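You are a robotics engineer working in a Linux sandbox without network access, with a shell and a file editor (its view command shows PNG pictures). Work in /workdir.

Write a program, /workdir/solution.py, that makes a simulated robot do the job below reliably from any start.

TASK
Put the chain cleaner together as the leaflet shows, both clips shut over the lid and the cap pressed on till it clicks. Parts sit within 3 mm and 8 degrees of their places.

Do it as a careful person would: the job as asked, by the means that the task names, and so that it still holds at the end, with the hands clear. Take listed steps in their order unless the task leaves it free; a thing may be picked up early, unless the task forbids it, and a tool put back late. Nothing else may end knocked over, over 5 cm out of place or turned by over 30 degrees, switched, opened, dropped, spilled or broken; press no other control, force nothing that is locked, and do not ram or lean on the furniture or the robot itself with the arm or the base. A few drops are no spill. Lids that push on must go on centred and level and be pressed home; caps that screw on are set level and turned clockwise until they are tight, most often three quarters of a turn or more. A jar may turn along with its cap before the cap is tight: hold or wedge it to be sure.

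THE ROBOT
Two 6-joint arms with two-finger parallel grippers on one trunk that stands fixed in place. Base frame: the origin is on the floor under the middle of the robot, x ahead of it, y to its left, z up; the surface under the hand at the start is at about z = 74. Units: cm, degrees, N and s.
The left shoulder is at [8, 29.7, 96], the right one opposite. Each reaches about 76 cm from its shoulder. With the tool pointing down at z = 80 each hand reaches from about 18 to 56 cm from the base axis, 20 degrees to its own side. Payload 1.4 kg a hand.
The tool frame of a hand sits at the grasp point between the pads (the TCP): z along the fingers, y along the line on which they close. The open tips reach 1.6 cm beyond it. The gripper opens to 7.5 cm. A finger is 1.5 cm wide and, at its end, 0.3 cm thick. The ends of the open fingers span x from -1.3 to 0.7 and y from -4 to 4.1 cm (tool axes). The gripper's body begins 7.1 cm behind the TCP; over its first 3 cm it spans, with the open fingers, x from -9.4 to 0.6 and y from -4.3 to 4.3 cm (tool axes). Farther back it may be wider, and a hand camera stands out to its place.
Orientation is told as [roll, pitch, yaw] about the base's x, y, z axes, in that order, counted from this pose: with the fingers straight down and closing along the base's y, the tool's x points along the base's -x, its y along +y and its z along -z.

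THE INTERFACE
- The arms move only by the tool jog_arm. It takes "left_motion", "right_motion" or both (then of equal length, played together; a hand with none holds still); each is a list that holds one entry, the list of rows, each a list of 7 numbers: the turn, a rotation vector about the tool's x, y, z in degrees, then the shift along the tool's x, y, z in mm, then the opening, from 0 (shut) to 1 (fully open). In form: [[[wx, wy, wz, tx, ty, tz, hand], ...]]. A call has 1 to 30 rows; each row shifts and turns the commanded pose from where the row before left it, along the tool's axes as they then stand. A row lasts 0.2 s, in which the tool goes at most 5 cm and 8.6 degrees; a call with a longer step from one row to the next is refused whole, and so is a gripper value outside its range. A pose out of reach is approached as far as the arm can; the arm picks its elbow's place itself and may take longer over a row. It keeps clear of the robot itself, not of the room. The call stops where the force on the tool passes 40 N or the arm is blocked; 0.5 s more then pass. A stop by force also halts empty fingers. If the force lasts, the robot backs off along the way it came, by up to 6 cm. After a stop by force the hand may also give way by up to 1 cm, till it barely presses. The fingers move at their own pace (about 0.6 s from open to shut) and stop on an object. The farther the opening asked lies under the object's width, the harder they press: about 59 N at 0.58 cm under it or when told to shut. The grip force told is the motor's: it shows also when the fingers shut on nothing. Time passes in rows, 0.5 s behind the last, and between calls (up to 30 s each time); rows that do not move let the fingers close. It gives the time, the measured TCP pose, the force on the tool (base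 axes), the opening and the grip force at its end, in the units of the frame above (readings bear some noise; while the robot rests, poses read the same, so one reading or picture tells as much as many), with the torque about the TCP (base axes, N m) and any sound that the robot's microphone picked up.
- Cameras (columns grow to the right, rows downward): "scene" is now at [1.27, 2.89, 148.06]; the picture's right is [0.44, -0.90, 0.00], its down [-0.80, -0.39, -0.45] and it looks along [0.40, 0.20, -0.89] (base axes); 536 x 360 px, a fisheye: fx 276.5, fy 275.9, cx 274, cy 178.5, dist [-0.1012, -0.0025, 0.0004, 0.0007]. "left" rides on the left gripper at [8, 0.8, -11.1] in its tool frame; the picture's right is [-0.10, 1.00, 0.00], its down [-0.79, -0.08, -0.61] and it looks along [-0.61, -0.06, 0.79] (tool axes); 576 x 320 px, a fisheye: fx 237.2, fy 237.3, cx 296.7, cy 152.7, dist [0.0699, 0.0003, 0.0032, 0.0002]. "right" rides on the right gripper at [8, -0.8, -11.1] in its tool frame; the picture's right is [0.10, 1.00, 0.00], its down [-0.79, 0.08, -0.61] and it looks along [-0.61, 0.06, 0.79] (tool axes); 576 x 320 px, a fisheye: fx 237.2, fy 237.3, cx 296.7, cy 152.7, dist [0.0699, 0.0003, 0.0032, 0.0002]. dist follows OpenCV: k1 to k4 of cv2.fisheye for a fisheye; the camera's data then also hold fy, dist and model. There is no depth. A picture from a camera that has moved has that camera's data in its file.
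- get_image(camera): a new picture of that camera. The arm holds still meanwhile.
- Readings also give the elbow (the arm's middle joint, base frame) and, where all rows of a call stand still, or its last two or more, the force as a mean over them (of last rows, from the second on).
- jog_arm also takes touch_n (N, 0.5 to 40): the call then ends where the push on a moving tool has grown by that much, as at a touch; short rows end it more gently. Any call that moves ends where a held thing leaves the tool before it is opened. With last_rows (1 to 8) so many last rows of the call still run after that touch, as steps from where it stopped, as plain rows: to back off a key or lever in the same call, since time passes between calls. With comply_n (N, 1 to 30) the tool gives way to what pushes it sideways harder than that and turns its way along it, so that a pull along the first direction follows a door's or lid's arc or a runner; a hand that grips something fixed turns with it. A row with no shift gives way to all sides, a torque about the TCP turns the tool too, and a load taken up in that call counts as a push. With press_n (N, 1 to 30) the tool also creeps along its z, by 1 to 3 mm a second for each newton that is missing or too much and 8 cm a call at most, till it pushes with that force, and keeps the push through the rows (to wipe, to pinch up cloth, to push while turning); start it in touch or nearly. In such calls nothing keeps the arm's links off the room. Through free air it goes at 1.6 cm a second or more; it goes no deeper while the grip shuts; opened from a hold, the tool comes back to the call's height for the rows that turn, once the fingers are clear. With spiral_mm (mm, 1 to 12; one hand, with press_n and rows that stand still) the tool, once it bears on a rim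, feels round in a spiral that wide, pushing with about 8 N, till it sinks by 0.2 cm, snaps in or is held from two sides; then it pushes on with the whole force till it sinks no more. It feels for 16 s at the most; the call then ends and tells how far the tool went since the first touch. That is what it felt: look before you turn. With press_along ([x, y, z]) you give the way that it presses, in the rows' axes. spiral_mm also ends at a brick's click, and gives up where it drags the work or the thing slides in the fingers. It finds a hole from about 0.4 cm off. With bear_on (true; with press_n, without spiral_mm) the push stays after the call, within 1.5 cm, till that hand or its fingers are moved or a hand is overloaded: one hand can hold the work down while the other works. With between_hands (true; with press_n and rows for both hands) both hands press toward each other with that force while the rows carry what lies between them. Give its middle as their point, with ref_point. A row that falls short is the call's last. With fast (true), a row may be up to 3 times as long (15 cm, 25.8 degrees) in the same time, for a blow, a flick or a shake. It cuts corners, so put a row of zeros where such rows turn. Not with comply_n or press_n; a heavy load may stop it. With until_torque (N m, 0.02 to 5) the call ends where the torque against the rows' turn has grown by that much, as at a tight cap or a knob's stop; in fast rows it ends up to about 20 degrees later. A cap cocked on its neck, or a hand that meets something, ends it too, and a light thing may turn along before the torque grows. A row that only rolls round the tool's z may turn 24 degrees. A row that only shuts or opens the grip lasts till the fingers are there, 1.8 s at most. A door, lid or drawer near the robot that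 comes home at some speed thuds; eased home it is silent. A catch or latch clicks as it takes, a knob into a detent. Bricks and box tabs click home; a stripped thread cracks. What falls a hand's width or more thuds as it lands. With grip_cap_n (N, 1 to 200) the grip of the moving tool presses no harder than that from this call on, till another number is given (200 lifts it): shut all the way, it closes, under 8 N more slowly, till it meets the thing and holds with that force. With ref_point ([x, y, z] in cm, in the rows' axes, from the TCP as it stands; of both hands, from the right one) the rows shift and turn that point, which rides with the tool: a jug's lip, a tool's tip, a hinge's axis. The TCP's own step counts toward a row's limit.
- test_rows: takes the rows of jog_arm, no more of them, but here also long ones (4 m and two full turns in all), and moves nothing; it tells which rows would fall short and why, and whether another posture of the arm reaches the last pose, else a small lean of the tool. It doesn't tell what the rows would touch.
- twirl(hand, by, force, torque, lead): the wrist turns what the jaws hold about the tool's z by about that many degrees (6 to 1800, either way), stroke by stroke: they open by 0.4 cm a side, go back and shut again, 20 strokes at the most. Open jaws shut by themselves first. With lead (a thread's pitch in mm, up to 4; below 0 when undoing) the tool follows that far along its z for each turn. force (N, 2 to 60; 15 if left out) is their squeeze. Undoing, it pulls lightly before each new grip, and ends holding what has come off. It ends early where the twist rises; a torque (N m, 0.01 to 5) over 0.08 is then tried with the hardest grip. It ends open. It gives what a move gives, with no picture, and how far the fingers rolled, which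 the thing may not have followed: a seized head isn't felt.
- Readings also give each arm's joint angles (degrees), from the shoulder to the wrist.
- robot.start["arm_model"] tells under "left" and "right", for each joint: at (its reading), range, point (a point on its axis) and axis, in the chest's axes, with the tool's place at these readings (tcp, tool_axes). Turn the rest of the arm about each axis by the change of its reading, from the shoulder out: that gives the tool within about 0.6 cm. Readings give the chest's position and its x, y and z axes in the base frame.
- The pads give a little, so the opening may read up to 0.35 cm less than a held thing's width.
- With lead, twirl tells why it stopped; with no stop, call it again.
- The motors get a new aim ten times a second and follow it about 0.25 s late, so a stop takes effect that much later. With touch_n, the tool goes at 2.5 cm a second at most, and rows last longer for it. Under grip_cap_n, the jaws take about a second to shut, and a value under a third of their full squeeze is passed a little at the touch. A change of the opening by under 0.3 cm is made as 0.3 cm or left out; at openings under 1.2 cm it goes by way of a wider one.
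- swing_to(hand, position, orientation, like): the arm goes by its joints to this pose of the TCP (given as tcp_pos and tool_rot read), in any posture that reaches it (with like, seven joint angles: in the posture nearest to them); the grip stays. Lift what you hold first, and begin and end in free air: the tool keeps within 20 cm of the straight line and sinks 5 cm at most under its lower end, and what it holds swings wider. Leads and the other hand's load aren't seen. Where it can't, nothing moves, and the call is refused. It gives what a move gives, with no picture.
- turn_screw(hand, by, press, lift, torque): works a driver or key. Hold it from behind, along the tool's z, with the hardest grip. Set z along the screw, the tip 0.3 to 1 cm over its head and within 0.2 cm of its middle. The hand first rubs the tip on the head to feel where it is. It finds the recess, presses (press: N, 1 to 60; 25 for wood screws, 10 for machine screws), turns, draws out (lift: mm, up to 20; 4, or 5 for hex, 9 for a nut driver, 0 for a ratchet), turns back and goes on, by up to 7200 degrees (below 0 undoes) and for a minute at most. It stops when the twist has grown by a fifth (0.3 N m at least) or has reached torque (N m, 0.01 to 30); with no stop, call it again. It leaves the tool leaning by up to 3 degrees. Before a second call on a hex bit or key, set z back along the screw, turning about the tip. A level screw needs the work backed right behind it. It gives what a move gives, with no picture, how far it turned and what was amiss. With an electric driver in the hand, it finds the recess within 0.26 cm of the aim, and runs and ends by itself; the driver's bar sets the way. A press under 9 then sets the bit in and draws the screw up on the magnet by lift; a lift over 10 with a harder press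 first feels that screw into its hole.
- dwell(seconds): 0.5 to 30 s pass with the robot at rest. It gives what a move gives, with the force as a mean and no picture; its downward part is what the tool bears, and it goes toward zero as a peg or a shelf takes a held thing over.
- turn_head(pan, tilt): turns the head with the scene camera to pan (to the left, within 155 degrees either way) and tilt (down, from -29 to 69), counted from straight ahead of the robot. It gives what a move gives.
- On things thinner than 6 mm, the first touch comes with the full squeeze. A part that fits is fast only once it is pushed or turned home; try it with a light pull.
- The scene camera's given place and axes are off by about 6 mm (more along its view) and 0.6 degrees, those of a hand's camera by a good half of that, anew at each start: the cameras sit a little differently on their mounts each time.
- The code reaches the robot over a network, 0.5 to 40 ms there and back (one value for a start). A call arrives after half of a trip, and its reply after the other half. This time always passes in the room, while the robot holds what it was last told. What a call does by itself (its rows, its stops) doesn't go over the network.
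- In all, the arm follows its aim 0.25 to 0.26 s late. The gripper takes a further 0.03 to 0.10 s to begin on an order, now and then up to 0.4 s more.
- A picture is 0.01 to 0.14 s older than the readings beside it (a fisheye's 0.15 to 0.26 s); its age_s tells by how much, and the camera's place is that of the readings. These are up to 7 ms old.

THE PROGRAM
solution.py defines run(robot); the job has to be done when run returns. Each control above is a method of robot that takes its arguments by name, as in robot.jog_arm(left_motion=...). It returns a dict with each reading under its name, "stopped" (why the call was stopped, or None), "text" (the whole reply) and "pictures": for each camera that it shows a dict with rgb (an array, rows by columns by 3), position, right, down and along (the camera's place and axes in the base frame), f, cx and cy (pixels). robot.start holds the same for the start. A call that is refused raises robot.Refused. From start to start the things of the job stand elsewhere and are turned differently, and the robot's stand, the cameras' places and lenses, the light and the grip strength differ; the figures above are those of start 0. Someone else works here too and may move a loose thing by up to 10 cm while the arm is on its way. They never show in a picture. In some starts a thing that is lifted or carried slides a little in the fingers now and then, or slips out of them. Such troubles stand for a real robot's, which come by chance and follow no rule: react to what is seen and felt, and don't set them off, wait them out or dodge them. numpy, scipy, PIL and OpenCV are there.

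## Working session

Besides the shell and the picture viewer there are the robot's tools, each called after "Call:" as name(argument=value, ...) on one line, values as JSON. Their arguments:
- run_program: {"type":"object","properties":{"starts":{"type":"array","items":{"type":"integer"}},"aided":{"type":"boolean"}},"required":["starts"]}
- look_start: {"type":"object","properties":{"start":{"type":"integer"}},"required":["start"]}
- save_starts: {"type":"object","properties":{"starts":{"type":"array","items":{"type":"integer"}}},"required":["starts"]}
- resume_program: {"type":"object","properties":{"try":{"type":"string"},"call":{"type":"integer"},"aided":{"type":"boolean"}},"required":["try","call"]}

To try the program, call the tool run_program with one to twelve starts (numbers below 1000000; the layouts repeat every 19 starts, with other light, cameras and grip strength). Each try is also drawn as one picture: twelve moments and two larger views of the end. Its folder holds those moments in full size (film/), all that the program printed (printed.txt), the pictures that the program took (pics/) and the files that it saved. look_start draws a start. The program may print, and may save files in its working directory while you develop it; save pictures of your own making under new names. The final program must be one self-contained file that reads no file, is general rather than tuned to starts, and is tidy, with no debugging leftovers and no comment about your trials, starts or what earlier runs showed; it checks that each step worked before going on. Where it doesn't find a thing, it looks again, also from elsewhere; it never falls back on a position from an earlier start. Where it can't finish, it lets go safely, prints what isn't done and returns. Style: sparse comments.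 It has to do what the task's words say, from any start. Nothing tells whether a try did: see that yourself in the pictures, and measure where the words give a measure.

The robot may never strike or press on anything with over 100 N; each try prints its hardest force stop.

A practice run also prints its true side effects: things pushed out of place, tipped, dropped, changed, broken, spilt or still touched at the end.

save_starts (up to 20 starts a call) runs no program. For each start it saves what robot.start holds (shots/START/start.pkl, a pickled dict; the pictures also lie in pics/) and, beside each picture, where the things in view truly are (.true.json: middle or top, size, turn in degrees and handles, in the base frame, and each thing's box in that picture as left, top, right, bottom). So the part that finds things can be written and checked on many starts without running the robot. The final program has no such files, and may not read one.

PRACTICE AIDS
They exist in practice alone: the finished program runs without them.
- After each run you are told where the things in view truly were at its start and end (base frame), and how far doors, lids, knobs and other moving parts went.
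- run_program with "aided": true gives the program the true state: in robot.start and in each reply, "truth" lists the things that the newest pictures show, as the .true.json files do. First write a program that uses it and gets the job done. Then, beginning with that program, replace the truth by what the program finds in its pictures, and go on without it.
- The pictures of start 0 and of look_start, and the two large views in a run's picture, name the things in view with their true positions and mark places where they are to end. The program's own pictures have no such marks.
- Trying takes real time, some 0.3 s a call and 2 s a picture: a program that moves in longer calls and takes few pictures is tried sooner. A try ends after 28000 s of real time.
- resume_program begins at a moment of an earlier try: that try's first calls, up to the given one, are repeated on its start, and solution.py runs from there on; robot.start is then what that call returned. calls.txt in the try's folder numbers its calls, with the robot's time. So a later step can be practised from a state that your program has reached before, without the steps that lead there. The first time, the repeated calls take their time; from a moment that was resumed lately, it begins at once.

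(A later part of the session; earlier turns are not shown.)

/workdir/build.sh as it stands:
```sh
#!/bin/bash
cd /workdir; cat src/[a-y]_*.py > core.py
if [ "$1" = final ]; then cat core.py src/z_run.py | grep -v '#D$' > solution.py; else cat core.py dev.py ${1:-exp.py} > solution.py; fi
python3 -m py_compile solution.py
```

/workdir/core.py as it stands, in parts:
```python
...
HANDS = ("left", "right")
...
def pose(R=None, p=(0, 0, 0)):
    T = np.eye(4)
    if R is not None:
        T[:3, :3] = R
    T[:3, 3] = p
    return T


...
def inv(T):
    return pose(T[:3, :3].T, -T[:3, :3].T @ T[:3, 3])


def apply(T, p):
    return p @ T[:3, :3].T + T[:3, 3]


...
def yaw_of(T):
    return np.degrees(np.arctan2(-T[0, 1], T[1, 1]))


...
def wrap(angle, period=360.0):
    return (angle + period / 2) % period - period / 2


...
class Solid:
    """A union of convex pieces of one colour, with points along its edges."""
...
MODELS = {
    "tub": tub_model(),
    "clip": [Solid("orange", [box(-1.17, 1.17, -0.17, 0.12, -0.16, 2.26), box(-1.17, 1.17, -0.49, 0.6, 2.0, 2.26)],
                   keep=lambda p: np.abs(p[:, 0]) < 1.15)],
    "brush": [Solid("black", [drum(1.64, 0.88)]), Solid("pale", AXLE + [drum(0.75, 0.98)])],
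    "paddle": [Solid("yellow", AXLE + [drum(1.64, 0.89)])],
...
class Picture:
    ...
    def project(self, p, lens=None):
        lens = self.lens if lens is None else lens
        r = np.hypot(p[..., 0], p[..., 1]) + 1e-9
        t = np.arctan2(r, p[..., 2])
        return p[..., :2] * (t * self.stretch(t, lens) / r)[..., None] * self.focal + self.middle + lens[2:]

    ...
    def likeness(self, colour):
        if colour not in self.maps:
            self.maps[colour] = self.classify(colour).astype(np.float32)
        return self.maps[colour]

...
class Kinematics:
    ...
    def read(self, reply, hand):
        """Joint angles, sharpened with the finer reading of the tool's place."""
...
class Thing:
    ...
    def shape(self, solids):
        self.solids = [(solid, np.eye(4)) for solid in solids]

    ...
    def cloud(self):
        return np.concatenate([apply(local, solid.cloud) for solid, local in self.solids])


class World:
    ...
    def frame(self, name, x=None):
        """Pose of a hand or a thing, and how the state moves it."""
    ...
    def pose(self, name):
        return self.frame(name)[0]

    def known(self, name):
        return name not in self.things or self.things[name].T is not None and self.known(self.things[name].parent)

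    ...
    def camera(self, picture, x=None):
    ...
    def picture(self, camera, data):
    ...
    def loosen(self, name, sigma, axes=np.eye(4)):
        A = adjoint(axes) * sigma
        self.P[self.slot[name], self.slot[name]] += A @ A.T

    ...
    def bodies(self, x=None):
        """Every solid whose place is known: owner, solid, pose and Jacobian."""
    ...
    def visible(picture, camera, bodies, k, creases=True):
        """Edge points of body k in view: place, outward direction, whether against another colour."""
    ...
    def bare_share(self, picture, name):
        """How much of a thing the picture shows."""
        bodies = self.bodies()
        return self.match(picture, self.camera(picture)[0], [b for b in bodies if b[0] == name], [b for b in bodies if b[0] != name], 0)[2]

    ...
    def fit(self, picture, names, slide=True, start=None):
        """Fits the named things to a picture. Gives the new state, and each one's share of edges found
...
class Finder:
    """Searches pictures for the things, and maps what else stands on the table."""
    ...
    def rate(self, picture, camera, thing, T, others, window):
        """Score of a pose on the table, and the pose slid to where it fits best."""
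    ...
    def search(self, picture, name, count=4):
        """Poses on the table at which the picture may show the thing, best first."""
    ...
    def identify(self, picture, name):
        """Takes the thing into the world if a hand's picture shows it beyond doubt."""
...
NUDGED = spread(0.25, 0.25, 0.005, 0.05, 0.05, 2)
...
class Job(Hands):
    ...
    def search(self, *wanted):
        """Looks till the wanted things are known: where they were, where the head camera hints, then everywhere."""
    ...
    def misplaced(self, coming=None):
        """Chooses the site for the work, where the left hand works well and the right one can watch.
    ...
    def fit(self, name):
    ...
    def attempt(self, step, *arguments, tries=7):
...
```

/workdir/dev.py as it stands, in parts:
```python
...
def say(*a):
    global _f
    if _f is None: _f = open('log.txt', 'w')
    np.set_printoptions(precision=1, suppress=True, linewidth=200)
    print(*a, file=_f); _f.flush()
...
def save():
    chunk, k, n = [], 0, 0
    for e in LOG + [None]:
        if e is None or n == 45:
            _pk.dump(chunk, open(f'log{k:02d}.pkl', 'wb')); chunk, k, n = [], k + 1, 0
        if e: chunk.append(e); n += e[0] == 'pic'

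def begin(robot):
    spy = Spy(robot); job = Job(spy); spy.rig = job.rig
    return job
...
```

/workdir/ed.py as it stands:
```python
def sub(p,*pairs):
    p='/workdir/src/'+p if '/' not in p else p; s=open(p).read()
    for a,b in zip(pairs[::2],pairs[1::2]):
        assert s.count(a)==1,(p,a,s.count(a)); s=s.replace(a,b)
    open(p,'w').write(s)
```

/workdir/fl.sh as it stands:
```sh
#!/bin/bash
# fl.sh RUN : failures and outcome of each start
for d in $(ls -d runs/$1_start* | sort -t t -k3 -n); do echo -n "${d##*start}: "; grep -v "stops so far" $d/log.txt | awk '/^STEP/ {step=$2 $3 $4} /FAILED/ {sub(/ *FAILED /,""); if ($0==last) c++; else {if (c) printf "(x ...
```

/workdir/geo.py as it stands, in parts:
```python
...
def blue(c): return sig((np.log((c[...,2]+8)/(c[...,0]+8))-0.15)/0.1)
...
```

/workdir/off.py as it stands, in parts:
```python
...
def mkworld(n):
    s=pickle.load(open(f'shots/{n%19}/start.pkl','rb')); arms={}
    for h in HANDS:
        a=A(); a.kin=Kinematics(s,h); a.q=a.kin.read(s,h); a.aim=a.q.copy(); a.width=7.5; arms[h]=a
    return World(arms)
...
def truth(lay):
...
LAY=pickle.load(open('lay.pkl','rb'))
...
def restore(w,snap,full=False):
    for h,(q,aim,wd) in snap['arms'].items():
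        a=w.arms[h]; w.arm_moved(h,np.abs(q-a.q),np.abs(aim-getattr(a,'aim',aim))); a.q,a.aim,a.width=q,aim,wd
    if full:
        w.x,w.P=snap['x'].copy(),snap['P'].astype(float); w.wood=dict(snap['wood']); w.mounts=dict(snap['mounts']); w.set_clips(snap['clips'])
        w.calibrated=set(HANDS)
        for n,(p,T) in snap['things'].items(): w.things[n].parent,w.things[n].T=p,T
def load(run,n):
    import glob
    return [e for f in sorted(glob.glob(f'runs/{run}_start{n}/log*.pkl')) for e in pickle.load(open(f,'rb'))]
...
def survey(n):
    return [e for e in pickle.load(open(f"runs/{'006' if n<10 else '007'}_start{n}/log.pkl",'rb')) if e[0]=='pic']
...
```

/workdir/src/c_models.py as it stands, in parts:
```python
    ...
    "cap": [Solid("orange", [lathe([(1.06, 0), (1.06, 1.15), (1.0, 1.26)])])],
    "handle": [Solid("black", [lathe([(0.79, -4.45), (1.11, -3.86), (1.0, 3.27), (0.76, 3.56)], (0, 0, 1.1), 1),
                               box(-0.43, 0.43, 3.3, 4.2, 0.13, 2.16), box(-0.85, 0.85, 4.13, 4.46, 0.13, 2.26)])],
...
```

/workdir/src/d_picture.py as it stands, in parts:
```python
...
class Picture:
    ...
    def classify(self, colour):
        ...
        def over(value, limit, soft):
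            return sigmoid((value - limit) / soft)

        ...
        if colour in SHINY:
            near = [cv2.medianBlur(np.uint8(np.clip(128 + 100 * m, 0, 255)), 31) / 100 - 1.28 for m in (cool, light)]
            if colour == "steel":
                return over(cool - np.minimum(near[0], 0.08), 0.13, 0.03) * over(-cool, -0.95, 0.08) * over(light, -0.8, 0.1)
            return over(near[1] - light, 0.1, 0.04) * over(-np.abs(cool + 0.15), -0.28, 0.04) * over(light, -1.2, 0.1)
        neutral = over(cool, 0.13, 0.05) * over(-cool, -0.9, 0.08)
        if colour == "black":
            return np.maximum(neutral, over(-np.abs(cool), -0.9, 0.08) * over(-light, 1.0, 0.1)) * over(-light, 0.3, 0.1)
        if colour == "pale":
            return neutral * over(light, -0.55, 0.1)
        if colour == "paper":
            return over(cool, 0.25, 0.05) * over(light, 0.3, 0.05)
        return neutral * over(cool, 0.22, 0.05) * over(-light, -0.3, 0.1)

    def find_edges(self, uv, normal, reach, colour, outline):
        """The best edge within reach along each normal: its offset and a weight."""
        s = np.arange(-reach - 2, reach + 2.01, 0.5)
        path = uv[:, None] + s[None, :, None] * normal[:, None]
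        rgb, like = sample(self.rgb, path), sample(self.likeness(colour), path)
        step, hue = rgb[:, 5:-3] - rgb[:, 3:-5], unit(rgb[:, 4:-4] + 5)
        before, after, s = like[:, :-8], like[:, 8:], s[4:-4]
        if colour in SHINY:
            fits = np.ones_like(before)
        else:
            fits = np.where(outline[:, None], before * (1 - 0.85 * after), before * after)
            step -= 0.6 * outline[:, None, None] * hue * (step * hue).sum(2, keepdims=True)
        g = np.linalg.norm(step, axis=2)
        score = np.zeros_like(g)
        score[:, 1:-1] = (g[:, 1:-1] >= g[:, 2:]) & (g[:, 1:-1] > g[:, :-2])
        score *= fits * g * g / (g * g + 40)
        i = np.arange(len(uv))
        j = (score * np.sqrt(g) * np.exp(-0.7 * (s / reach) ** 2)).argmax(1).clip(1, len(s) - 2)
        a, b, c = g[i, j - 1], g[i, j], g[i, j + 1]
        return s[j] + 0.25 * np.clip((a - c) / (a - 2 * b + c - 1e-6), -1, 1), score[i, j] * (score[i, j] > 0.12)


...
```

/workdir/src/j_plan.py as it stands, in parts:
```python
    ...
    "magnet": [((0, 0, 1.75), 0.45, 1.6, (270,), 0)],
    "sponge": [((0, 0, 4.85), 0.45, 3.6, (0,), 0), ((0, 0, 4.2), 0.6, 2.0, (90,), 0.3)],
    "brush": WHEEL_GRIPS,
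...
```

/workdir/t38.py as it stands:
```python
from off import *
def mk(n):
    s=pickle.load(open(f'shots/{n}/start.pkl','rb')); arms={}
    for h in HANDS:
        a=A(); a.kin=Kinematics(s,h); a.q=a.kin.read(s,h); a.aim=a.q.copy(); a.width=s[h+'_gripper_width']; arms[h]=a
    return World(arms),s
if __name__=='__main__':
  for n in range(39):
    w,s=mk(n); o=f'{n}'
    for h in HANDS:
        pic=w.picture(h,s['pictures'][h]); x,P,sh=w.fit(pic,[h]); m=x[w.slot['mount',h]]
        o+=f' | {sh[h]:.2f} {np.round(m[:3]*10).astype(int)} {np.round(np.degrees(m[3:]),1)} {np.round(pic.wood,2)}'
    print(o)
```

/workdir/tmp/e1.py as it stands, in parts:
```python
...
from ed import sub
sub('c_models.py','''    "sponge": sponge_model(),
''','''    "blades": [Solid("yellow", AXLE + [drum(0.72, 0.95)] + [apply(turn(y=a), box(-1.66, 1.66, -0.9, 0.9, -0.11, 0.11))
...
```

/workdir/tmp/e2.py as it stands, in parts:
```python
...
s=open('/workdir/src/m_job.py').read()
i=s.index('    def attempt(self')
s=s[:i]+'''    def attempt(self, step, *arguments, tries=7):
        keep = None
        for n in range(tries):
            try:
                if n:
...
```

View /workdir/tmp/s.png

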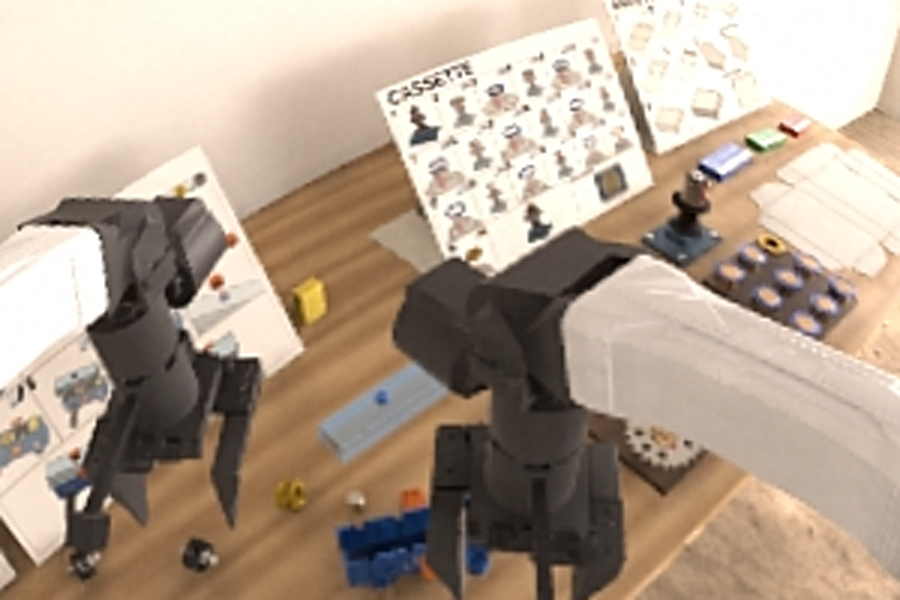

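```bash
cd /workdir && ./fl.sh 028 | cut -c1-420; ./fl.sh 031 | cut -c1-420; grep -h "left the\|leaves\|slip\|thud" runs/02[5-9]_*/log.txt runs/031_*/log.txt | grep -v "stops so far" | cut -c1-200 | head -30
```

```text
1: ; right arm stopped: out of reach; left arm stopped: out of reach(x9) | cpu 34 wall 260 calls 101
2: ; left arm stopped: out of reach; right arm stopped: out of reach; left arm stopped: out of reach; right arm stopped: out of reach; left arm stopped: out of reach; right arm stopped: out of reach; left arm stopped: out of reach; right arm stopped: out of reach | NOT DONE ['magnet', 'sponge', 'brush 1', 'paddle', 'brush 2' | cpu 58 wall 473 calls 212
4: ; left arm stopped: stopped in row 9 (left hand): held thing left tool; commanded pose is now measured one; lid does not go in(x5) ; cap does not go in(x3) ; cap is not in its place; cap was not found(x3) | NOT DONE ['cap'] cap was not found | cpu 338 wall 4231 calls 2124
5: ; magnet has moved; magnet jams; left arm stopped: stopped in row 2 (left hand): held thing left tool; commanded pose is now measured one; lid does not go in(x2) ; lid is not in fingers; left arm stopped: stopped in row 1 (left hand): held thing left tool; commanded pose is now measured one | ALL DONE | cpu 208 wall 1957 calls 955
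6: ; handle has moved; left arm stopped: stopped in row 5 (left hand): held thing left tool; commanded pose is now measured one; tub has slipped; left arm stopped: stopped in row 1 (left hand): held thing left tool; commanded pose is now measured one; sponge has moved; handle does not go in; left arm stopped: out of reach(x9) | cpu 118 wall 885 calls 473
7: ; left arm stopped: stopped in row 1 (left hand): held thing left tool; commanded pose is now measured one; lid is not in fingers(x3) ; lid does not go in; lid is not in fingers(x3) | NOT DONE ['lid', 'back clip', 'front clip', 'cap'] lid i | cpu 155 wall 1420 calls 716
8: ; brush 1 has moved; handle does not go in(x2) ; lid is not in fingers(x5) ; left arm stopped: stopped in row 3 (left hand): held thing left tool; commanded pose is now measured one | ALL DONE | cpu 180 wall 1613 calls 884
9: ; right arm stopped: out of reach; left arm stopped: out of reach; right hand cannot reach there | ALL DONE | cpu 163 wall 1376 calls 753
10: ; handle is not where it was; magnet does not go in; paddle jams; lid does not go in | ALL DONE | cpu 212 wall 1999 calls 1074
11: ; magnet does not go in; paddle has moved; lid is not in fingers(x2) | ALL DONE | cpu 166 wall 1810 calls 991
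12: ; left arm stopped: stopped in row 24 (left hand): force on tool passed its limit at 40 N (readings are from after stop); commanded pose is now measured one; left arm stopped: stopped in row 13 (left hand): force on tool passed its limit at 47 N (readings are from after stop); commanded pose is now measured one; magnet does not go in(x7) | NOT DONE ['magnet', 'sponge', 'brush 1', 'paddle', 'brush 2' | cpu 187 wal
13: ; magnet jams; magnet does not go in(x2) ; right arm stopped: out of reach; left arm stopped: out of reach; right arm stopped: out of reach; tub is not where it was | NOT DONE ['magnet', 'sponge', 'brush 1', 'paddle', 'brush 2' | cpu 110 wall 1506 calls 730
0: ; a clip does not shut(x2) | ALL DONE | cpu 138 wall 1255 calls 675
1: ; sponge is out of reach(x7) | NOT DONE ['sponge', 'brush 1', 'paddle', 'brush 2', 'handle' | cpu 51 wall 330 calls 152
2:  | ALL DONE | cpu 150 wall 1155 calls 680
3:  | ALL DONE | cpu 119 wall 1053 calls 573
4: ; handle is not where it was(x3) ; handle was not found; handle is not where it was(x3) | NOT DONE ['handle', 'lid', 'back clip', 'front clip', 'cap'] | cpu 296 wall 1446 calls 870
6: ; paddle has moved; a clip does not shut(x3) | ALL DONE | cpu 117 wall 1111 calls 634
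7: ; something lies under tub; handle was not found; handle is not where it was; handle jams(x2) ; handle is not where it was; handle jams(x2) | NOT DONE ['handle', 'lid', 'back clip', 'front clip', 'cap'] | cpu 277 wall 1768 calls 1043
12: ; a clip does not shut(x6) | ALL DONE | cpu 128 wall 1339 calls 758
13: ; a clip does not shut | ALL DONE | cpu 136 wall 1214 calls 644
14: ; magnet is not where it was; left hand cannot reach there; sponge is not where it was; right arm stopped: out of reach; sponge was not found(x4) | NOT DONE ['sponge', 'brush 1', 'paddle', 'brush 2', 'handle' | cpu 171 wall 1043 calls 663
15: ; a clip does not shut(x7) | NOT DONE ['back clip', 'front clip', 'cap'] a clip does not  | cpu 118 wall 1180 calls 645
16: ; lid does not go in(x7) | NOT DONE ['lid', 'back clip', 'front clip', 'cap'] lid d | cpu 291 wall 3518 calls 1898
   [535] jog_arm stopped in row 1 (right hand): the held thing left the tool; the commanded pose is now the measured one stopped in row 1 (right hand): the held thing left the tool; the commanded pose
  FAILED the right arm stopped: stopped in row 1 (right hand): the held thing left the tool; the commanded pose is now the measured one
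   [457] jog_arm stopped in row 9 (left hand): the held thing left the tool; the commanded pose is now the measured one stopped in row 9 (left hand): the held thing left the tool; the commanded pose i
  FAILED the left arm stopped: stopped in row 9 (left hand): the held thing left the tool; the commanded pose is now the measured one
   [313] jog_arm stopped in row 2 (left hand): the held thing left the tool; the commanded pose is now the measured one stopped in row 2 (left hand): the held thing left the tool; the commanded pose i
  FAILED the left arm stopped: stopped in row 2 (left hand): the held thing left the tool; the commanded pose is now the measured one
   [792] jog_arm stopped in row 1 (left hand): the held thing left the tool; the commanded pose is now the measured one stopped in row 1 (left hand): the held thing left the tool; the commanded pose i
  FAILED the left arm stopped: stopped in row 1 (left hand): the held thing left the tool; the commanded pose is now the measured one
   [84] jog_arm stopped in row 5 (left hand): the held thing left the tool; the commanded pose is now the measured one stopped in row 5 (left hand): the held thing left the tool; the commanded pose is
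  FAILED the left arm stopped: stopped in row 5 (left hand): the held thing left the tool; the commanded pose is now the measured one
  FAILED the tub has slipped
   [169] jog_arm stopped in row 1 (left hand): the held thing left the tool; the commanded pose is now the measured one stopped in row 1 (left hand): the held thing left the tool; the commanded pose i
  FAILED the left arm stopped: stopped in row 1 (left hand): the held thing left the tool; the commanded pose is now the measured one
   [231] jog_arm stopped in row 1 (left hand): the held thing left the tool; the commanded pose is now the measured one stopped in row 1 (left hand): the held thing left the tool; the commanded pose i
  FAILED the left arm stopped: stopped in row 1 (left hand): the held thing left the tool; the commanded pose is now the measured one
   [686] jog_arm stopped in row 3 (left hand): the held thing left the tool; the commanded pose is now the measured one stopped in row 3 (left hand): the held thing left the tool; the commanded pose i
  FAILED the left arm stopped: stopped in row 3 (left hand): the held thing left the tool; the commanded pose is now the measured one
```

```bash
cd /workdir && cat ed.py && python3 - <<'E'
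from ed import sub
sub('src/j_plan.py','''((0, 0, 4.2), 0.6, 2.0, (90,), 0.3)],''','''((0, 0, 4.2), 0.6, 2.0, (90,), 0.3), ((0, 0, 4.85), 0.6, 4.0, (-30, 30), 2)],''')
E
cat > exp_h.py <<'E'
def run(robot):
    job=begin(robot); t0=_time.process_time(); w0=_time.time()
    try:
        job.attempt(job.prepare, tries=3)
        far = job.world.known('sponge') and job.world.pose('sponge')[0,3] > 65
        job.misplaced()
        job.attempt(job.fetch, 'sponge' if far else 'handle', tries=2)
        say('ALL DONE')
    except Exception: say(_tb.format_exc())
    say('cpu',round(_time.process_time()-t0),'wall',round(_time.time()-w0),'calls',job.rig.robot.n)
    save()
E
./build.sh exp_h.py
```

```text
def sub(p,*pairs):
    p='/workdir/src/'+p if '/' not in p else p; s=open(p).read()
    for a,b in zip(pairs[::2],pairs[1::2]):
        assert s.count(a)==1,(p,a,s.count(a)); s=s.replace(a,b)
    open(p,'w').write(s)
```

Call:
run_program(starts=[1,4,7], aided=true)

```text
start 1: the program ran to its end; ended at 80 s after 39 calls; force stops 0; side effects: none; picture: runs/035_start1/film.png
truly, at the start (base frame, cm): blue cleaner tub middle [41.3, 4.5, 76.4], turned -72.0 degrees; round magnet middle [47.4, 11.3, 75.1], turned -45.0 degrees; yellow sponge middle [76.6, 20.2, 76.7], turned 49.0 degrees; brush wheel middle [38.8, 41.4, 75.6], turned 32.0 degrees; paddle wheel middle [47.9, 18.5, 75.6], turned 114.0 degrees; brush wheel middle [40.5, 27.7, 75.6], turned -17.0 degrees; clear cleaner lid middle [60.0, 9.4, 75.8], turned -47.0 degrees; black handle middle [22.6, 27.0, 75.1], turned 180.0 degrees; orange filler cap middle [46.8, -8.4, 74.6], turned -160.0 degrees; front orange clip middle [38.8, 2.8, 77.6], turned to 80.0 degrees (shut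 0.0, open 80.0); back orange clip middle [46.4, 5.3, 77.6], turned to 80.0 degrees (shut 0.0, open 80.0); scrap tray middle [25.7, 41.0, 75.1], turned -45.0 degrees; new seal middle [17.1, 44.7, 74.5], turned -45.0 degrees; leaflet middle [61.1, 41.4, 87.3], turned -42.0 degrees; worn seal middle [22.8, 50.4, 74.5], turned -45.0 degrees; twenty-one tooth sprocket middle [55.5, -21.7, 77.7], turned -62.0 degrees
truly, at the end (base frame, cm): blue cleaner tub middle [41.3, 4.5, 76.4], turned -72.0 degrees; yellow sponge middle [76.6, 20.2, 76.7], turned 49.0 degrees; paddle wheel middle [47.9, 18.5, 75.6], turned 114.0 degrees; brush wheel middle [40.5, 27.7, 75.6], turned -17.0 degrees; clear cleaner lid middle [60.0, 9.4, 75.8], turned -47.0 degrees; black handle middle [22.6, 27.0, 75.1], turned 180.0 degrees; orange filler cap middle [46.8, -8.4, 74.6], turned -160.0 degrees; leaflet middle [61.1, 41.4, 87.3], turned -42.0 degrees; thirteen tooth sprocket middle [70.5, -7.6, 77.7], turned -67.0 degrees; front orange clip middle [38.8, 2.8, 77.6], turned to 80.0 degrees (shut 0.0, open 80.0); sixteen tooth sprocket middle [63.3, -13.6, 77.7], turned -74.0 degrees; twelve tooth sprocket middle [76.7, -14.9, 77.7], turned -76.0 degrees; fifteen tooth sprocket middle [69.7, -21.4, 77.7], turned -38.0 degrees; twenty-one tooth sprocket middle [55.5, -21.7, 77.7], turned -62.0 degrees; sprocket board middle [69.8, -22.1, 76.0], turned -45.0 degrees; leaflet middle [101.2, -7.0, 87.3], turned -45.0 degrees
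truly, parts that move: front orange clip turns from 0 (shut) to 80 (open) degrees: 80 at the start, 80 to 80 on the way, 80 at the end; back orange clip turns from 0 (shut) to 80 (open) degrees: 80 at the start, 80 to 80 on the way, 80 at the end

start 4: the program ran to its end; ended at 90 s after 43 calls; force stops 0; side effects: cc handle is still touched; picture: runs/035_start4/film.png
truly, at the start (base frame, cm): blue cleaner tub middle [55.2, 32.0, 76.4], turned -112.0 degrees; round magnet middle [43.4, 17.2, 75.1], turned -96.0 degrees; yellow sponge middle [38.6, 14.2, 76.7], turned 91.0 degrees; paddle wheel middle [51.4, 11.8, 75.6], turned -33.0 degrees; brush wheel middle [37.2, 39.5, 75.6], turned 131.0 degrees; clear cleaner lid middle [60.8, 10.0, 75.8], turned 80.0 degrees; black handle middle [41.0, 32.0, 75.1], turned 94.0 degrees; orange filler cap middle [62.7, -5.1, 74.6], turned 130.0 degrees; twenty-one tooth sprocket middle [28.9, -9.6, 77.7], turned -107.0 degrees; sixteen tooth sprocket middle [40.1, -9.4, 77.7], turned -119.0 degrees; nineteen tooth sprocket middle [28.5, -21.0, 77.7], turned -104.0 degrees; fifteen tooth sprocket middle [39.1, -19.4, 77.7], turned -83.0 degrees; sprocket board middle [38.7, -20.0, 76.0], turned -90.0 degrees; thirteen tooth sprocket middle [49.5, -10.2, 77.7], turned -112.0 degrees; front orange clip middle [52.2, 32.2, 77.6], turned to 80.0 degrees (shut 0.0, open 80.0); twelve tooth sprocket middle [48.7, -19.8, 77.7], turned -121.0 degrees
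truly, at the end (base frame, cm): blue cleaner tub middle [55.2, 32.0, 76.4], turned -112.0 degrees; round magnet middle [43.4, 17.2, 75.1], turned -96.0 degrees; yellow sponge middle [38.6, 14.2, 76.7], turned 91.0 degrees; paddle wheel middle [51.4, 11.8, 75.6], turned -33.0 degrees; brush wheel middle [37.2, 39.5, 75.6], turned 131.0 degrees; clear cleaner lid middle [60.8, 10.0, 75.8], turned 80.0 degrees; black handle middle [40.8, 31.9, 77.8], turned 93.0 degrees; orange filler cap middle [62.7, -5.1, 74.6], turned 130.0 degrees; blue spacer middle [27.3, -40.7, 77.1], turned -90.0 degrees; scrap tray middle [52.2, 55.8, 75.1], turned -90.0 degrees; blue spacer middle [33.7, -40.7, 77.1], turned -90.0 degrees; seventeen tooth sprocket middle [28.3, -31.2, 77.7], turned -68.0 degrees; spacer board middle [33.7, -47.0, 75.7], turned -90.0 degrees; blue spacer middle [40.1, -40.7, 77.1], turned -90.0 degrees; new seal middle [48.7, 64.5, 74.5], turned -90.0 degrees; fourteen tooth sprocket middle [38.5, -29.6, 77.7], turned -74.0 degrees
truly, parts that move: front orange clip turns from 0 (shut) to 80 (open) degrees: 80 at the start, 80 to 80 on the way, 80 at the end; back orange clip turns from 0 (shut) to 80 (open) degrees: 80 at the start, 80 to 80 on the way, 80 at the end

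start 7: the program ran to its end; ended at 234 s after 109 calls; force stops 0; side effects: none; picture: runs/035_start7/film.png
truly, at the start (base frame, cm): blue cleaner tub middle [45.2, 4.7, 76.4], turned 102.0 degrees; round magnet middle [39.9, 15.4, 75.1], turned -165.0 degrees; yellow sponge middle [41.0, -8.0, 76.7], turned 75.0 degrees; brush wheel middle [26.4, 12.1, 75.6], turned -150.0 degrees; paddle wheel middle [37.5, 42.9, 75.6], turned 81.0 degrees; brush wheel middle [34.9, 20.1, 75.6], turned -96.0 degrees; clear cleaner lid middle [59.2, 10.5, 75.8], turned -21.0 degrees; black handle middle [43.4, 26.1, 75.1], turned 96.0 degrees; scrap tray middle [25.7, 41.0, 75.1], turned -45.0 degrees; back orange clip middle [40.0, 4.5, 77.6], turned to 80.0 degrees (shut 0.0, open 80.0); front orange clip middle [47.8, 6.1, 77.6], turned to 80.0 degrees (shut 0.0, open 80.0); new seal middle [17.1, 44.7, 74.5], turned -45.0 degrees; worn seal middle [22.8, 50.4, 74.5], turned -45.0 degrees; twenty-one tooth sprocket middle [55.5, -21.7, 77.7], turned -62.0 degrees; nineteen tooth sprocket middle [63.3, -30.0, 77.7], turned -59.0 degrees; leaflet middle [68.3, 32.2, 87.3], turned -37.0 degrees
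truly, at the end (base frame, cm): blue cleaner tub middle [45.2, 4.7, 76.4], turned 102.0 degrees; round magnet middle [39.9, 15.4, 75.1], turned -165.0 degrees; yellow sponge middle [41.0, -8.0, 76.7], turned 75.0 degrees; brush wheel middle [26.4, 12.1, 75.6], turned -150.0 degrees; paddle wheel middle [37.5, 42.9, 75.6], turned 81.0 degrees; brush wheel middle [34.9, 20.1, 75.6], turned -96.0 degrees; clear cleaner lid middle [59.2, 10.5, 75.8], turned -21.0 degrees; black handle middle [43.4, 26.1, 75.1], turned 96.0 degrees; orange filler cap middle [67.7, 3.4, 74.6], turned -136.0 degrees; front orange clip middle [47.8, 6.1, 77.6], turned to 80.0 degrees (shut 0.0, open 80.0); back orange clip middle [40.0, 4.5, 77.6], turned to 80.0 degrees (shut 0.0, open 80.0); scrap tray middle [25.7, 41.0, 75.1], turned -45.0 degrees; leaflet middle [68.3, 32.2, 87.3], turned -37.0 degrees; thirteen tooth sprocket middle [70.5, -7.6, 77.7], turned -67.0 degrees; sixteen tooth sprocket middle [63.3, -13.6, 77.7], turned -74.0 degrees
truly, parts that move: back orange clip turns from 0 (shut) to 80 (open) degrees: 80 at the start, 80 to 80 on the way, 80 at the end; front orange clip turns from 0 (shut) to 80 (open) degrees: 80 at the start, 80 to 80 on the way, 80 at the end
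```

```bash
cd /workdir && for n in 1 4 7; do echo == $n; grep "handle\|FAILED\|calib\|move\|cpu" runs/035_start$n/log.txt | cut -c1-130 | head -24; done; cat show.py raw.py
```

```text
== 1
    calibrate right [90. 90. 90. 90. 90. 90.] [ 0.4 -0.3  2.6]
    calibrate left [91. 91. 91. 90. 91. 91.] [ 2.7 -2.6 -0.5]
      identify handle [22.8 27. ] 180 0.9 1.6
      identify handle [22.8 27. ] 2 0.84 1.13
      identify handle [22.8 30.4] 2 0.51 0.71
      identify handle [22.8 30.4] -178 0.46 0.61
  FAILED the sponge is out of reach
  FAILED the sponge is out of reach
    job.attempt(job.fetch, 'sponge' if far else 'handle', tries=2)
    self.move(name)
  File "solution.py", line 1743, in move
cpu 23 wall 64 calls 39
== 4
    calibrate right [92. 92. 92. 91. 92. 91.] [-2.1  0.2  5.5]
    calibrate left [90. 90. 90. 90. 89. 90.] [-3.   2.   4.9]
      identify handle [40.5 31.9] 92 0.71 1.02
      identify handle [40.5 31.9] -88 0.7 0.84
      identify handle [40.7 31.9] 92 0.67 1.27
      identify handle [40.2 31.9] 92 0.83 1.44
      identify handle [40. 32.] -88 0.83 1.18
STEP fetch ('handle',) 0
      [35] l handle 0.46 tub 0.95 brush 1 0.80 err [-3.6 -2.8  0.5] -1.1
      [37] l handle 0.46 brush 1 0.77 err [-3.7 -3.1  0.5] -1.1
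      [39] l handle 0.49 brush 1 0.68 err [-3.6 -3.   0.5] -1.0
    took handle width 2.11 55.1
      [41] l handle 0.45 err [-3.7 -2.6  0.6] -0.1
      [43] l handle 0.56 err [-3.7 -2.5  0.4] -0.1
cpu 25 wall 72 calls 43
== 7
    calibrate right [90. 90. 90. 90. 90. 90.] [-2.4  1.4  1.4]
    calibrate left [86. 85. 85. 47. 85. 41.] [-1.   0.6  0.1]
      identify handle [93.7  1.6] -60 0.6 0.78
      identify handle [93.8  1.7] 118 0.59 0.76
      identify handle [44.4 25.6] 95 0.74 1.39
      identify handle [44.2 25.7] -83 0.73 1.16
      MOVED handle 0.34
      [41] l tub 0.30 handle 0.49 lid 0.86 err [ 9.9 -5.7 -0. ] -1.0
      [46] l magnet 0.58 sponge 0.46 handle 0.27 err [-155.  -356.8    0. ] 0.0
      MOVED handle 0.23
      [62] l tub 0.65 sponge 0.87 paddle 0.87 handle 0.55 err [ 9.8 -6.7 -0. ] -0.9
      [64] l magnet 0.77 sponge 0.92 brush 1 0.92 paddle 0.77 handle 0.88 err [-139.3 -346.7    0. ] 0.0
      [66] l tub 0.93 sponge 0.90 brush 1 0.81 handle 0.90 lid 0.96 cap 0.91 err [ 7.6 -9.8 -0. ] -1.1
      [86] l paddle 0.79 handle 0.55 lid 0.92 cap 0.73 err [11.1 -8.   0.5] 0.7
STEP fetch ('handle',) 0
      [102] l handle 0.26 tub 0.49 brush 1 0.74 err [  5.9 -17.5   0.4] -3.0
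      identify handle [44.  24.4] 95 0.71 0.97
      identify handle [43.9 24.4] -85 0.7 0.87
    LOST handle
  FAILED the handle is not where it was
STEP fetch ('handle',) 1
      identify handle [44.2 24.4] 95 0.79 1.36
      identify handle [43.7 24.4] -85 0.78 1.22
      [109] l handle 0.27 tub 0.53 brush 1 0.72 err [  6.4 -17.8   0.5] -2.7
from off import *
# show.py run start names scale calls...
run,n,names,sc=sys.argv[1],int(sys.argv[2]),sys.argv[3].split(','),float(sys.argv[4]); want=list(map(int,sys.argv[5:])); w=mkworld(n); ims=[]
names=[x.replace('_',' ') for x in names]; raw='raw' in names
for e in load(run,n):
    if e[0]=='pic' and e[5] in want:
        restore(w,e[6] if len(e)>6 else e[3],True); pic=w.picture(e[1],e[2]); cam=w.camera(pic)[0]; B=w.bodies()
        im=cv2.resize((255*(e[2]['rgb'][...,::-1]/255.)**0.7).astype(np.uint8),None,fx=sc,fy=sc,interpolation=cv2.INTER_CUBIC)
        for k,b in enumerate(B):
            if b[0] in names and b[1].colour and not raw:
                p,o,ol=w.visible(pic,cam,B,k)
                for u,l in zip((pic.project(apply(inv(cam)@b[2],p))+.5)*sc-.5,ol): cv2.circle(im,(int(round(u[0])),int(round(u[1]))),1 if sc>3 else 0,(0,255,0) if l else (0,200,255),-1)
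        pad=int(([x[1:] for x in names if x[0]=='+']+[22])[0])
        if w.known(names[0]):
            U=pic.project(apply(inv(cam)@w.pose(names[0]),w.things[names[0]].cloud() if names[0] in w.things else box(-1,1,-2,2,0,1.6)))
            a=(np.maximum(U.min(0)-pad,0)*sc).astype(int); b=((U.max(0)+pad)*sc).astype(int); im=im[a[1]:b[1],a[0]:b[0]]
        if im.size==0: continue
        if e[1]!='scene': im=cv2.rotate(im,cv2.ROTATE_180)
        im=np.ascontiguousarray(im); cv2.putText(im,str(e[5]),(2,12),0,.45,(0,0,255),1); ims.append(im)
H=max(i.shape[0] for i in ims); rows=[[]]
for i in ims:
    if sum(j.shape[1] for j in rows[-1])+i.shape[1]>1400 and rows[-1]: rows.append([])
    rows[-1].append(i)
rows=[np.hstack([np.pad(i,((0,max(j.shape[0] for j in r)-i.shape[0]+2),(0,2),(0,0))) for i in r]) for r in rows]; W=max(r.shape[1] for r in rows)
cv2.imwrite('tmp/s.png',np.vstack([np.pad(r,((0,0),(0,W-r.shape[1]),(0,0))) for r in rows]))
from off import *
# raw.py run start scale calls... : whole pictures
run,n,sc=sys.argv[1],int(sys.argv[2]),float(sys.argv[3]); want=list(map(int,sys.argv[4:])); ims=[]
for e in load(run,n):
    if e[0]=='pic' and e[5] in want:
        im=cv2.resize((255*(e[2]['rgb'][...,::-1]/255.)**0.8).astype(np.uint8),(int(576*sc),int(320*sc)),interpolation=cv2.INTER_CUBIC)
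        if e[1]!='scene': im=cv2.rotate(im,cv2.ROTATE_180)
        im=np.ascontiguousarray(im); cv2.putText(im,f'{e[5]} {e[1]}',(2,12),0,.45,(0,0,255),1); ims.append(im)
k=max(1,int(1400/ims[0].shape[1]))
while len(ims)%k and len(ims)>k: ims.append(ims[0]*0)
cv2.imwrite('tmp/s.png',np.vstack([np.hstack(ims[i:i+k]) for i in range(0,len(ims),k)]))
```

```bash
cd /workdir && export OMP_NUM_THREADS=1 OPENBLAS_NUM_THREADS=1 && cat > t43.py <<'E'
from off import *
ims=[]
for n,want in ((7,(102,46)),(4,(35,))):
  w=mkworld(n)
  for e in load('035',n):
    if e[0]=='pic' and e[5] in want:
        restore(w,e[6] if len(e)>6 else e[3],True)
        if not w.known('handle'): restore(w,e[3],True)
        pic=w.picture(e[1],e[2]); cam=w.camera(pic)[0]; B=w.bodies(); sc=3
        U=pic.project(apply(inv(cam)@w.pose('handle'),w.things['handle'].cloud())); a=(np.maximum(U.min(0)-18,0)).astype(int); b=(U.max(0)+18).astype(int)
        row=[]
        for k,src in enumerate([255*(e[2]['rgb'][...,::-1]/255.)**0.6, 255*pic.likeness('black'), 128+200*(pic.blue-pic.red), 200+100*pic.light]):
            im=np.uint8(np.clip(src,0,255)); im=im if im.ndim==3 else cv2.cvtColor(im,cv2.COLOR_GRAY2BGR)
            im=cv2.resize(im,None,fx=sc,fy=sc,interpolation=cv2.INTER_CUBIC)
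            if k==0:
              for j,bd in enumerate(B):
                if bd[0]=='handle':
                    p,o,ol=w.visible(pic,cam,B,j)
                    for u in (pic.project(apply(inv(cam)@bd[2],p))+.5)*sc-.5: cv2.circle(im,(int(round(u[0])),int(round(u[1]))),0,(0,255,0),-1)
            row.append(im[a[1]*sc:b[1]*sc,a[0]*sc:b[0]*sc])
        ims.append(np.hstack(row))
        c=U.mean(0).astype(int); print(n,e[5],pic.wood,[ (pic.red[c[1],c[0]+d].round(2),pic.blue[c[1],c[0]+d].round(2),pic.light[c[1],c[0]+d].round(2)) for d in (0,)])
W=max(i.shape[1] for i in ims); cv2.imwrite('tmp/s.png',np.vstack([np.pad(i,((0,3),(0,W-i.shape[1]),(0,0))) for i in ims]))
E
python3 t43.py
```

```text
7 46 [ 0.243 -0.369  4.522] [(np.float32(-0.17), np.float32(0.22), np.float32(-0.62))]
7 102 [ 0.243 -0.369  4.476] [(np.float32(-0.17), np.float32(0.31), np.float32(-0.77))]
4 35 [ 0.27  -0.353  4.416] [(np.float32(-0.16), np.float32(0.28), np.float32(-1.16))]
```

View /workdir/tmp/s.png

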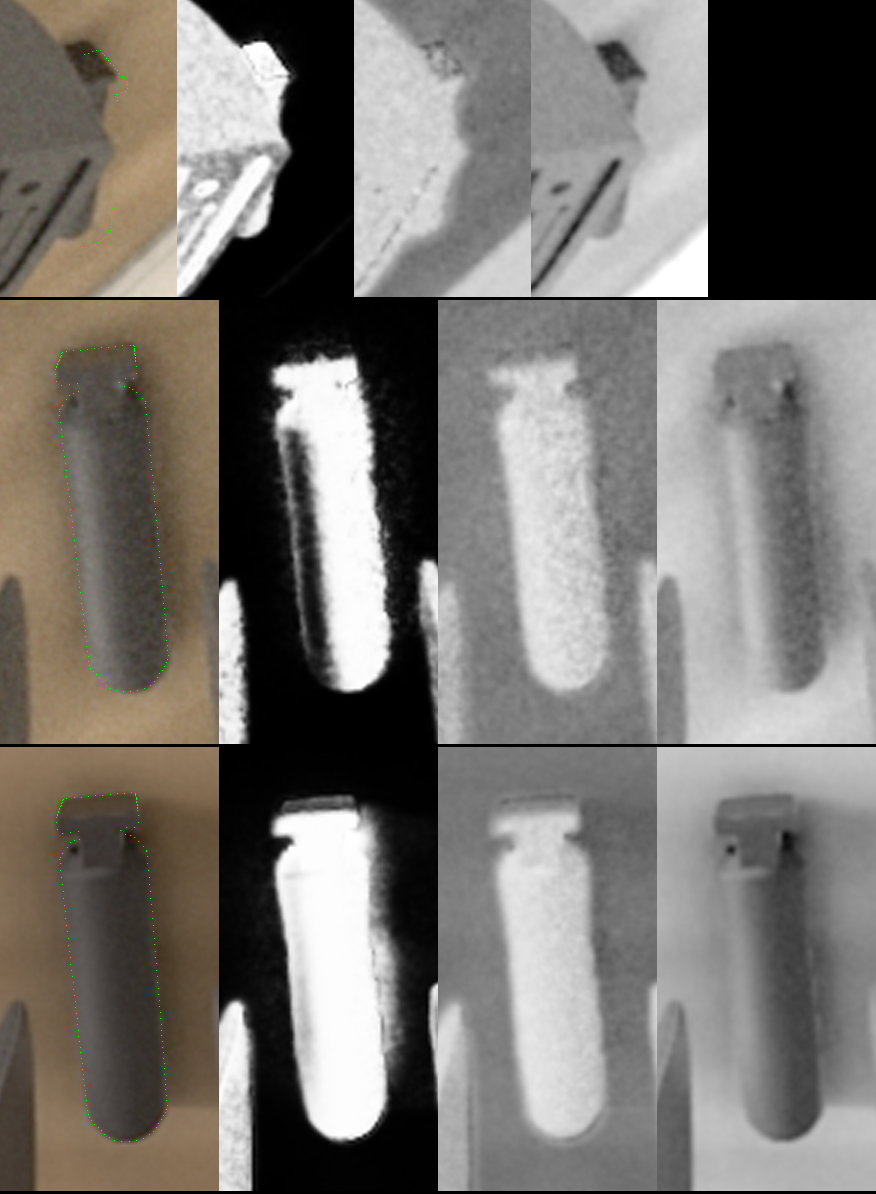

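```bash
cd /workdir && export OMP_NUM_THREADS=1 OPENBLAS_NUM_THREADS=1 && ls runs/*/log*.pkl | sed 's/\/log.*//' | uniq | tr '\n' ' ' && cat > t44.py <<'E'
from off import *
import glob
if len(sys.argv)>1:
    D=[]
    for run,n in [('035',1),('035',4),('035',7),('033',5),('033',8),('033',10),('031',1)]:
        for e in load(run,n):
            if e[0]=='pic' and e[1]!='scene' and len(e)>6:
                s=e[6] if e[6]['things']['handle'][1] is not None else e[3]
                if s['things']['handle'][1] is not None: D.append((run,n,e[5],e[1],e[2],s))
    K=[]
    for d in D:
        w=mkworld(d[1]); restore(w,d[5],True); pic=w.picture(d[3],d[4])
        if w.bare_share(pic,'handle')>0.7: K.append(d)
    pickle.dump(K,open('tmp/hd.pkl','wb')); print(len(D),len(K))
out=[]
for run,n,c,cam,data,s in pickle.load(open('tmp/hd.pkl','rb')):
    w=mkworld(n); restore(w,s,True); pic=w.picture(cam,data); w.loosen('handle',NUDGED,pose(w.things['handle'].T[:3,:3].T))
    x,P,sh=w.fit(pic,['handle']); B=w.bodies(x)
    r=Finder(w).rate(pic,w.camera(pic,x)[0],w.things['handle'],w.frame('handle',x)[0],[b for b in B if b[0]!='handle'],0)[0]
    out.append(f'{n}/{c}:{sh["handle"] or 0:.2f}+{r:.2f}')
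print(*out)
E
python3 t44.py make
```

```text
runs/005_start0 runs/005_start16 runs/006_start0 runs/006_start1 runs/006_start2 runs/006_start3 runs/006_start4 runs/006_start5 runs/006_start6 runs/006_start7 runs/006_start8 runs/006_start9 runs/007_start10 runs/007_start11 runs/007_start12 runs/007_start13 runs/007_start14 runs/007_start15 runs/007_start16 runs/007_start17 runs/007_start18 runs/008_start0 runs/008_start16 runs/008_start3 runs/008_start5 runs/009_start0 runs/010_start0 runs/013_start0 runs/013_start17 runs/013_start6 runs/015_start0 runs/018_start0 runs/019_start0 runs/020_start0 runs/021_start0 runs/022_start0 runs/028_start1 runs/028_start2 runs/031_start1 runs/032_start16 runs/033_start10 runs/033_start5 runs/033_start8 runs/035_start1 runs/035_start4 runs/035_start7 306 106
4/35:0.47+0.72 4/37:0.50+0.71 4/39:0.48+0.63 4/41:0.45+0.72 4/43:0.60+0.89 7/41:0.48+0.68 7/62:0.54+0.75 7/66:0.90+0.80 7/86:0.53+0.78 7/102:0.27+0.71 7/109:0.26+0.70 5/125:0.73+0.85 5/132:0.75+0.89 5/134:0.86+0.92 5/159:0.73+0.79 5/163:0.66+0.78 5/165:0.66+0.77 5/196:0.63+0.66 5/202:0.64+0.71 5/204:0.66+0.71 5/215:0.95+0.81 5/218:0.95+0.81 5/221:0.95+0.81 5/224:0.95+0.81 5/227:0.94+0.81 5/230:0.95+0.81 5/233:0.95+0.81 5/236:0.95+0.81 5/239:0.95+0.82 5/242:0.59+0.70 5/243:0.95+0.81 5/248:0.95+0.81 5/254:0.61+0.71 5/255:0.95+0.81 5/265:0.59+0.69 5/267:0.62+0.72 5/269:0.61+0.75 8/30:0.85+0.73 8/51:0.80+0.73 8/56:0.76+0.74 8/60:0.81+0.84 8/66:0.79+0.85 8/68:0.86+0.84 8/79:0.92+0.83 8/81:0.90+0.82 8/83:0.88+0.81 8/86:0.88+0.81 8/88:0.86+0.82 8/159:0.87+0.56 8/165:0.94+0.56 8/185:0.95+0.75 8/188:0.93+0.74 8/190:0.94+0.74 8/193:0.95+0.75 8/198:0.95+0.74 8/201:0.94+0.75 8/203:0.94+0.74 8/207:0.95+0.75 8/210:0.95+0.75 8/213:0.95+0.75 8/215:0.94+0.75 8/217:0.94+0.74 8/222:0.95+0.74 8/225:0.94+0.75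 8/227:0.94+0.74 8/231:0.94+0.75 8/234:0.94+0.75 8/237:0.95+0.75 8/239:0.95+0.75 8/242:0.95+0.75 8/246:0.95+0.75 8/249:0.95+0.75 8/251:0.94+0.75 8/258:0.95+0.74 10/98:0.79+0.83 10/100:0.79+0.82 10/102:0.61+0.77 10/104:0.56+0.78 10/106:0.78+0.92 10/109:0.41+0.78 10/114:0.43+0.72 10/127:0.93+0.87 10/148:0.88+0.85 10/153:0.87+0.85 10/156:0.86+0.86 10/159:0.84+0.86 10/165:0.88+0.85 10/171:0.90+0.86 10/174:0.84+0.87 10/177:0.84+0.86 10/180:0.80+0.86 10/183:0.85+0.87 10/187:0.87+0.86 10/249:0.86+0.83 10/253:0.84+0.83 10/256:0.85+0.83 10/270:0.94+0.85 10/276:0.95+0.85 10/279:0.93+0.86 10/283:0.94+0.85 1/36:0.67+0.81 1/95:0.57+0.71 1/106:0.57+0.72 1/109:0.48+0.68 1/116:0.55+0.67 1/126:0.50+0.69
```

```bash
cd /workdir && export OMP_NUM_THREADS=1 OPENBLAS_NUM_THREADS=1 && python3 - <<'E'
from ed import sub
sub('/workdir/t44.py','''print(*out)''','''v=np.array([[float(a) for a in o.split(':')[1].split('+')] for o in out]); print(v.mean(0),np.sort(v[:,0])[:12],np.sort(v.sum(1))[:12]); print(*out[:11],*out[-6:])''')
sub('d_picture.py','''        if colour == "pale":''','''        if colour == "gloss":
            return np.maximum(over(cool, 0.19, 0.05) * over(-light, -0.2, 0.1), over(-light, 1.5, 0.1)) * over(-np.abs(cool), -0.85, 0.08)
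        if colour == "pale":''')
sub('c_models.py','''"handle": [Solid("black"''','''"handle": [Solid("gloss"''')
E
./build.sh; python3 t44.py
python3 - <<'E'
from ed import sub
sub('d_picture.py','''        score *= fits * g * g / (g * g + 40)''','''        score *= fits * g * g / (g * g + (12 if colour == "gloss" else 40))''')
E
./build.sh; python3 t44.py
```

```text
[0.782 0.769] [0.38 0.38 0.39 0.48 0.49 0.49 0.49 0.5  0.53 0.53 0.54 0.56] [0.97 1.08 1.1  1.12 1.14 1.17 1.18 1.19 1.2  1.2  1.24 1.26]
4/35:0.48+0.70 4/37:0.49+0.68 4/39:0.50+0.60 4/41:0.38+0.70 4/43:0.64+0.89 7/41:0.38+0.59 7/62:0.74+0.86 7/66:0.77+0.81 7/86:0.77+0.87 7/102:0.57+0.84 7/109:0.54+0.83 1/36:0.67+0.77 1/95:0.65+0.65 1/106:0.65+0.65 1/109:0.53+0.61 1/116:0.49+0.63 1/126:0.56+0.63
[0.85  0.768] [0.44 0.46 0.59 0.65 0.66 0.69 0.7  0.7  0.7  0.7  0.73 0.73] [1.04 1.26 1.27 1.28 1.33 1.38 1.4  1.41 1.41 1.42 1.43 1.43]
4/35:0.73+0.70 4/37:0.70+0.68 4/39:0.66+0.60 4/41:0.59+0.69 4/43:0.65+0.89 7/41:0.44+0.60 7/62:0.82+0.86 7/66:0.79+0.81 7/86:0.83+0.87 7/102:0.70+0.84 7/109:0.74+0.83 1/36:0.92+0.77 1/95:0.82+0.65 1/106:0.86+0.65 1/109:0.79+0.62 1/116:0.70+0.63 1/126:0.78+0.63
```

```bash
cd /workdir && export OMP_NUM_THREADS=1 OPENBLAS_NUM_THREADS=1 && cat > t45.py <<'E'
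from t38 import *
for col in ('black','gloss'):
  MODELS['handle'][0].colour=col; o=[]
  for n in range(19):
    w,s=mk(n); w.calibrated=set(HANDS); w.picture('scene',s['pictures']['scene']); f=Finder(w); H=[]; tr=None
    for e in survey(n):
        for h in HANDS: w.arms[h].q=w.arms[h].kin.read(e[3],h); w.arms[h].aim=w.arms[h].q
        pic=w.picture('scene',e[2]); H+=[(sc,T[:2,3]) for sc,T in f.search(pic,'handle',6) if sc>.3]
    tr=truth(LAY[n])['handle'][:2,3]; H.sort(key=lambda h:-h[0]); U=[]
    for sc,p in H:
        if all(np.linalg.norm(p-q)>5 for _,q in U): U.append((sc,p))
    k=[i for i,(sc,p) in enumerate(U) if np.linalg.norm(p-tr)<4]
    o.append(f'{n}:{k[0] if k else None}/{len(U)}({U[k[0]][0] if k else 0:.2f})')
  print(col,*o)
o=[]
for run,n,c,cam,data,s in pickle.load(open('tmp/hd.pkl','rb'))[::3]:
    w=mkworld(n); restore(w,s,True); pic=w.picture(cam,data)
    if w.things['handle'].parent: continue
    T=w.pose('handle'); w.things['handle'].T=None; f=Finder(w); f.eye=np.array([0,0,148.]); L=[]
    core.say=lambda *a: L.append(a)
    f.identify(pic,'handle'); good=[a[5] for a in L if np.linalg.norm(a[2]-T[:2,3])<1.5 and abs(wrap(a[3]-yaw_of(T)))<20]; bad=[a[5] for a in L if not(np.linalg.norm(a[2]-T[:2,3])<1.5 and abs(wrap(a[3]-yaw_of(T)))<20)]
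    o.append(f'{n}/{c}:{max(good+[0]):.2f}|{max(bad+[0]):.2f}')
print(*o)
E
python3 t45.py
```

```text
black 0:0/9(0.76) 1:0/7(0.79) 2:0/8(0.77) 3:0/9(0.77) 4:0/7(0.76) 5:0/9(0.73) 6:0/9(0.73) 7:1/7(0.71) 8:0/8(0.66) 9:0/8(0.79) 10:0/11(0.77) 11:0/8(0.71) 12:0/7(0.72) 13:0/12(0.79) 14:1/9(0.65) 15:0/9(0.74) 16:0/6(0.80) 17:0/6(0.74) 18:0/9(0.80)
gloss 0:1/11(0.54) 1:1/8(0.62) 2:None/11(0.00) 3:0/9(0.75) 4:0/10(0.69) 5:1/11(0.62) 6:1/11(0.66) 7:1/8(0.73) 8:0/9(0.77) 9:0/12(0.71) 10:1/11(0.65) 11:0/10(0.76) 12:0/8(0.70) 13:0/11(0.69) 14:None/8(0.00) 15:0/11(0.60) 16:1/10(0.68) 17:1/10(0.62) 18:0/8(0.71)
4/35:1.43|1.10 7/62:0.00|0.00 7/102:1.54|1.27 5/132:1.79|1.45 5/163:1.65|1.29 5/202:1.18|1.26 5/218:1.73|1.40 5/227:1.74|1.45 5/236:1.74|1.48 5/243:1.74|1.44 5/255:1.76|1.40 5/269:0.00|0.00 8/56:0.00|0.00 8/68:1.81|1.42 8/83:0.00|0.00 8/159:0.00|0.76 8/188:1.72|1.56 8/198:1.72|1.54 8/207:1.73|1.56 8/215:1.73|1.57 8/225:1.71|1.54 8/234:1.71|1.58 8/242:1.72|1.55 8/251:1.68|1.57 10/100:1.53|1.09 10/127:0.00|0.00 10/156:1.63|1.27 10/171:1.70|1.21 10/180:1.67|1.24 10/249:1.56|1.27 10/270:0.00|1.42 10/283:1.48|1.54 1/106:1.49|1.26 1/126:1.40|1.27
```

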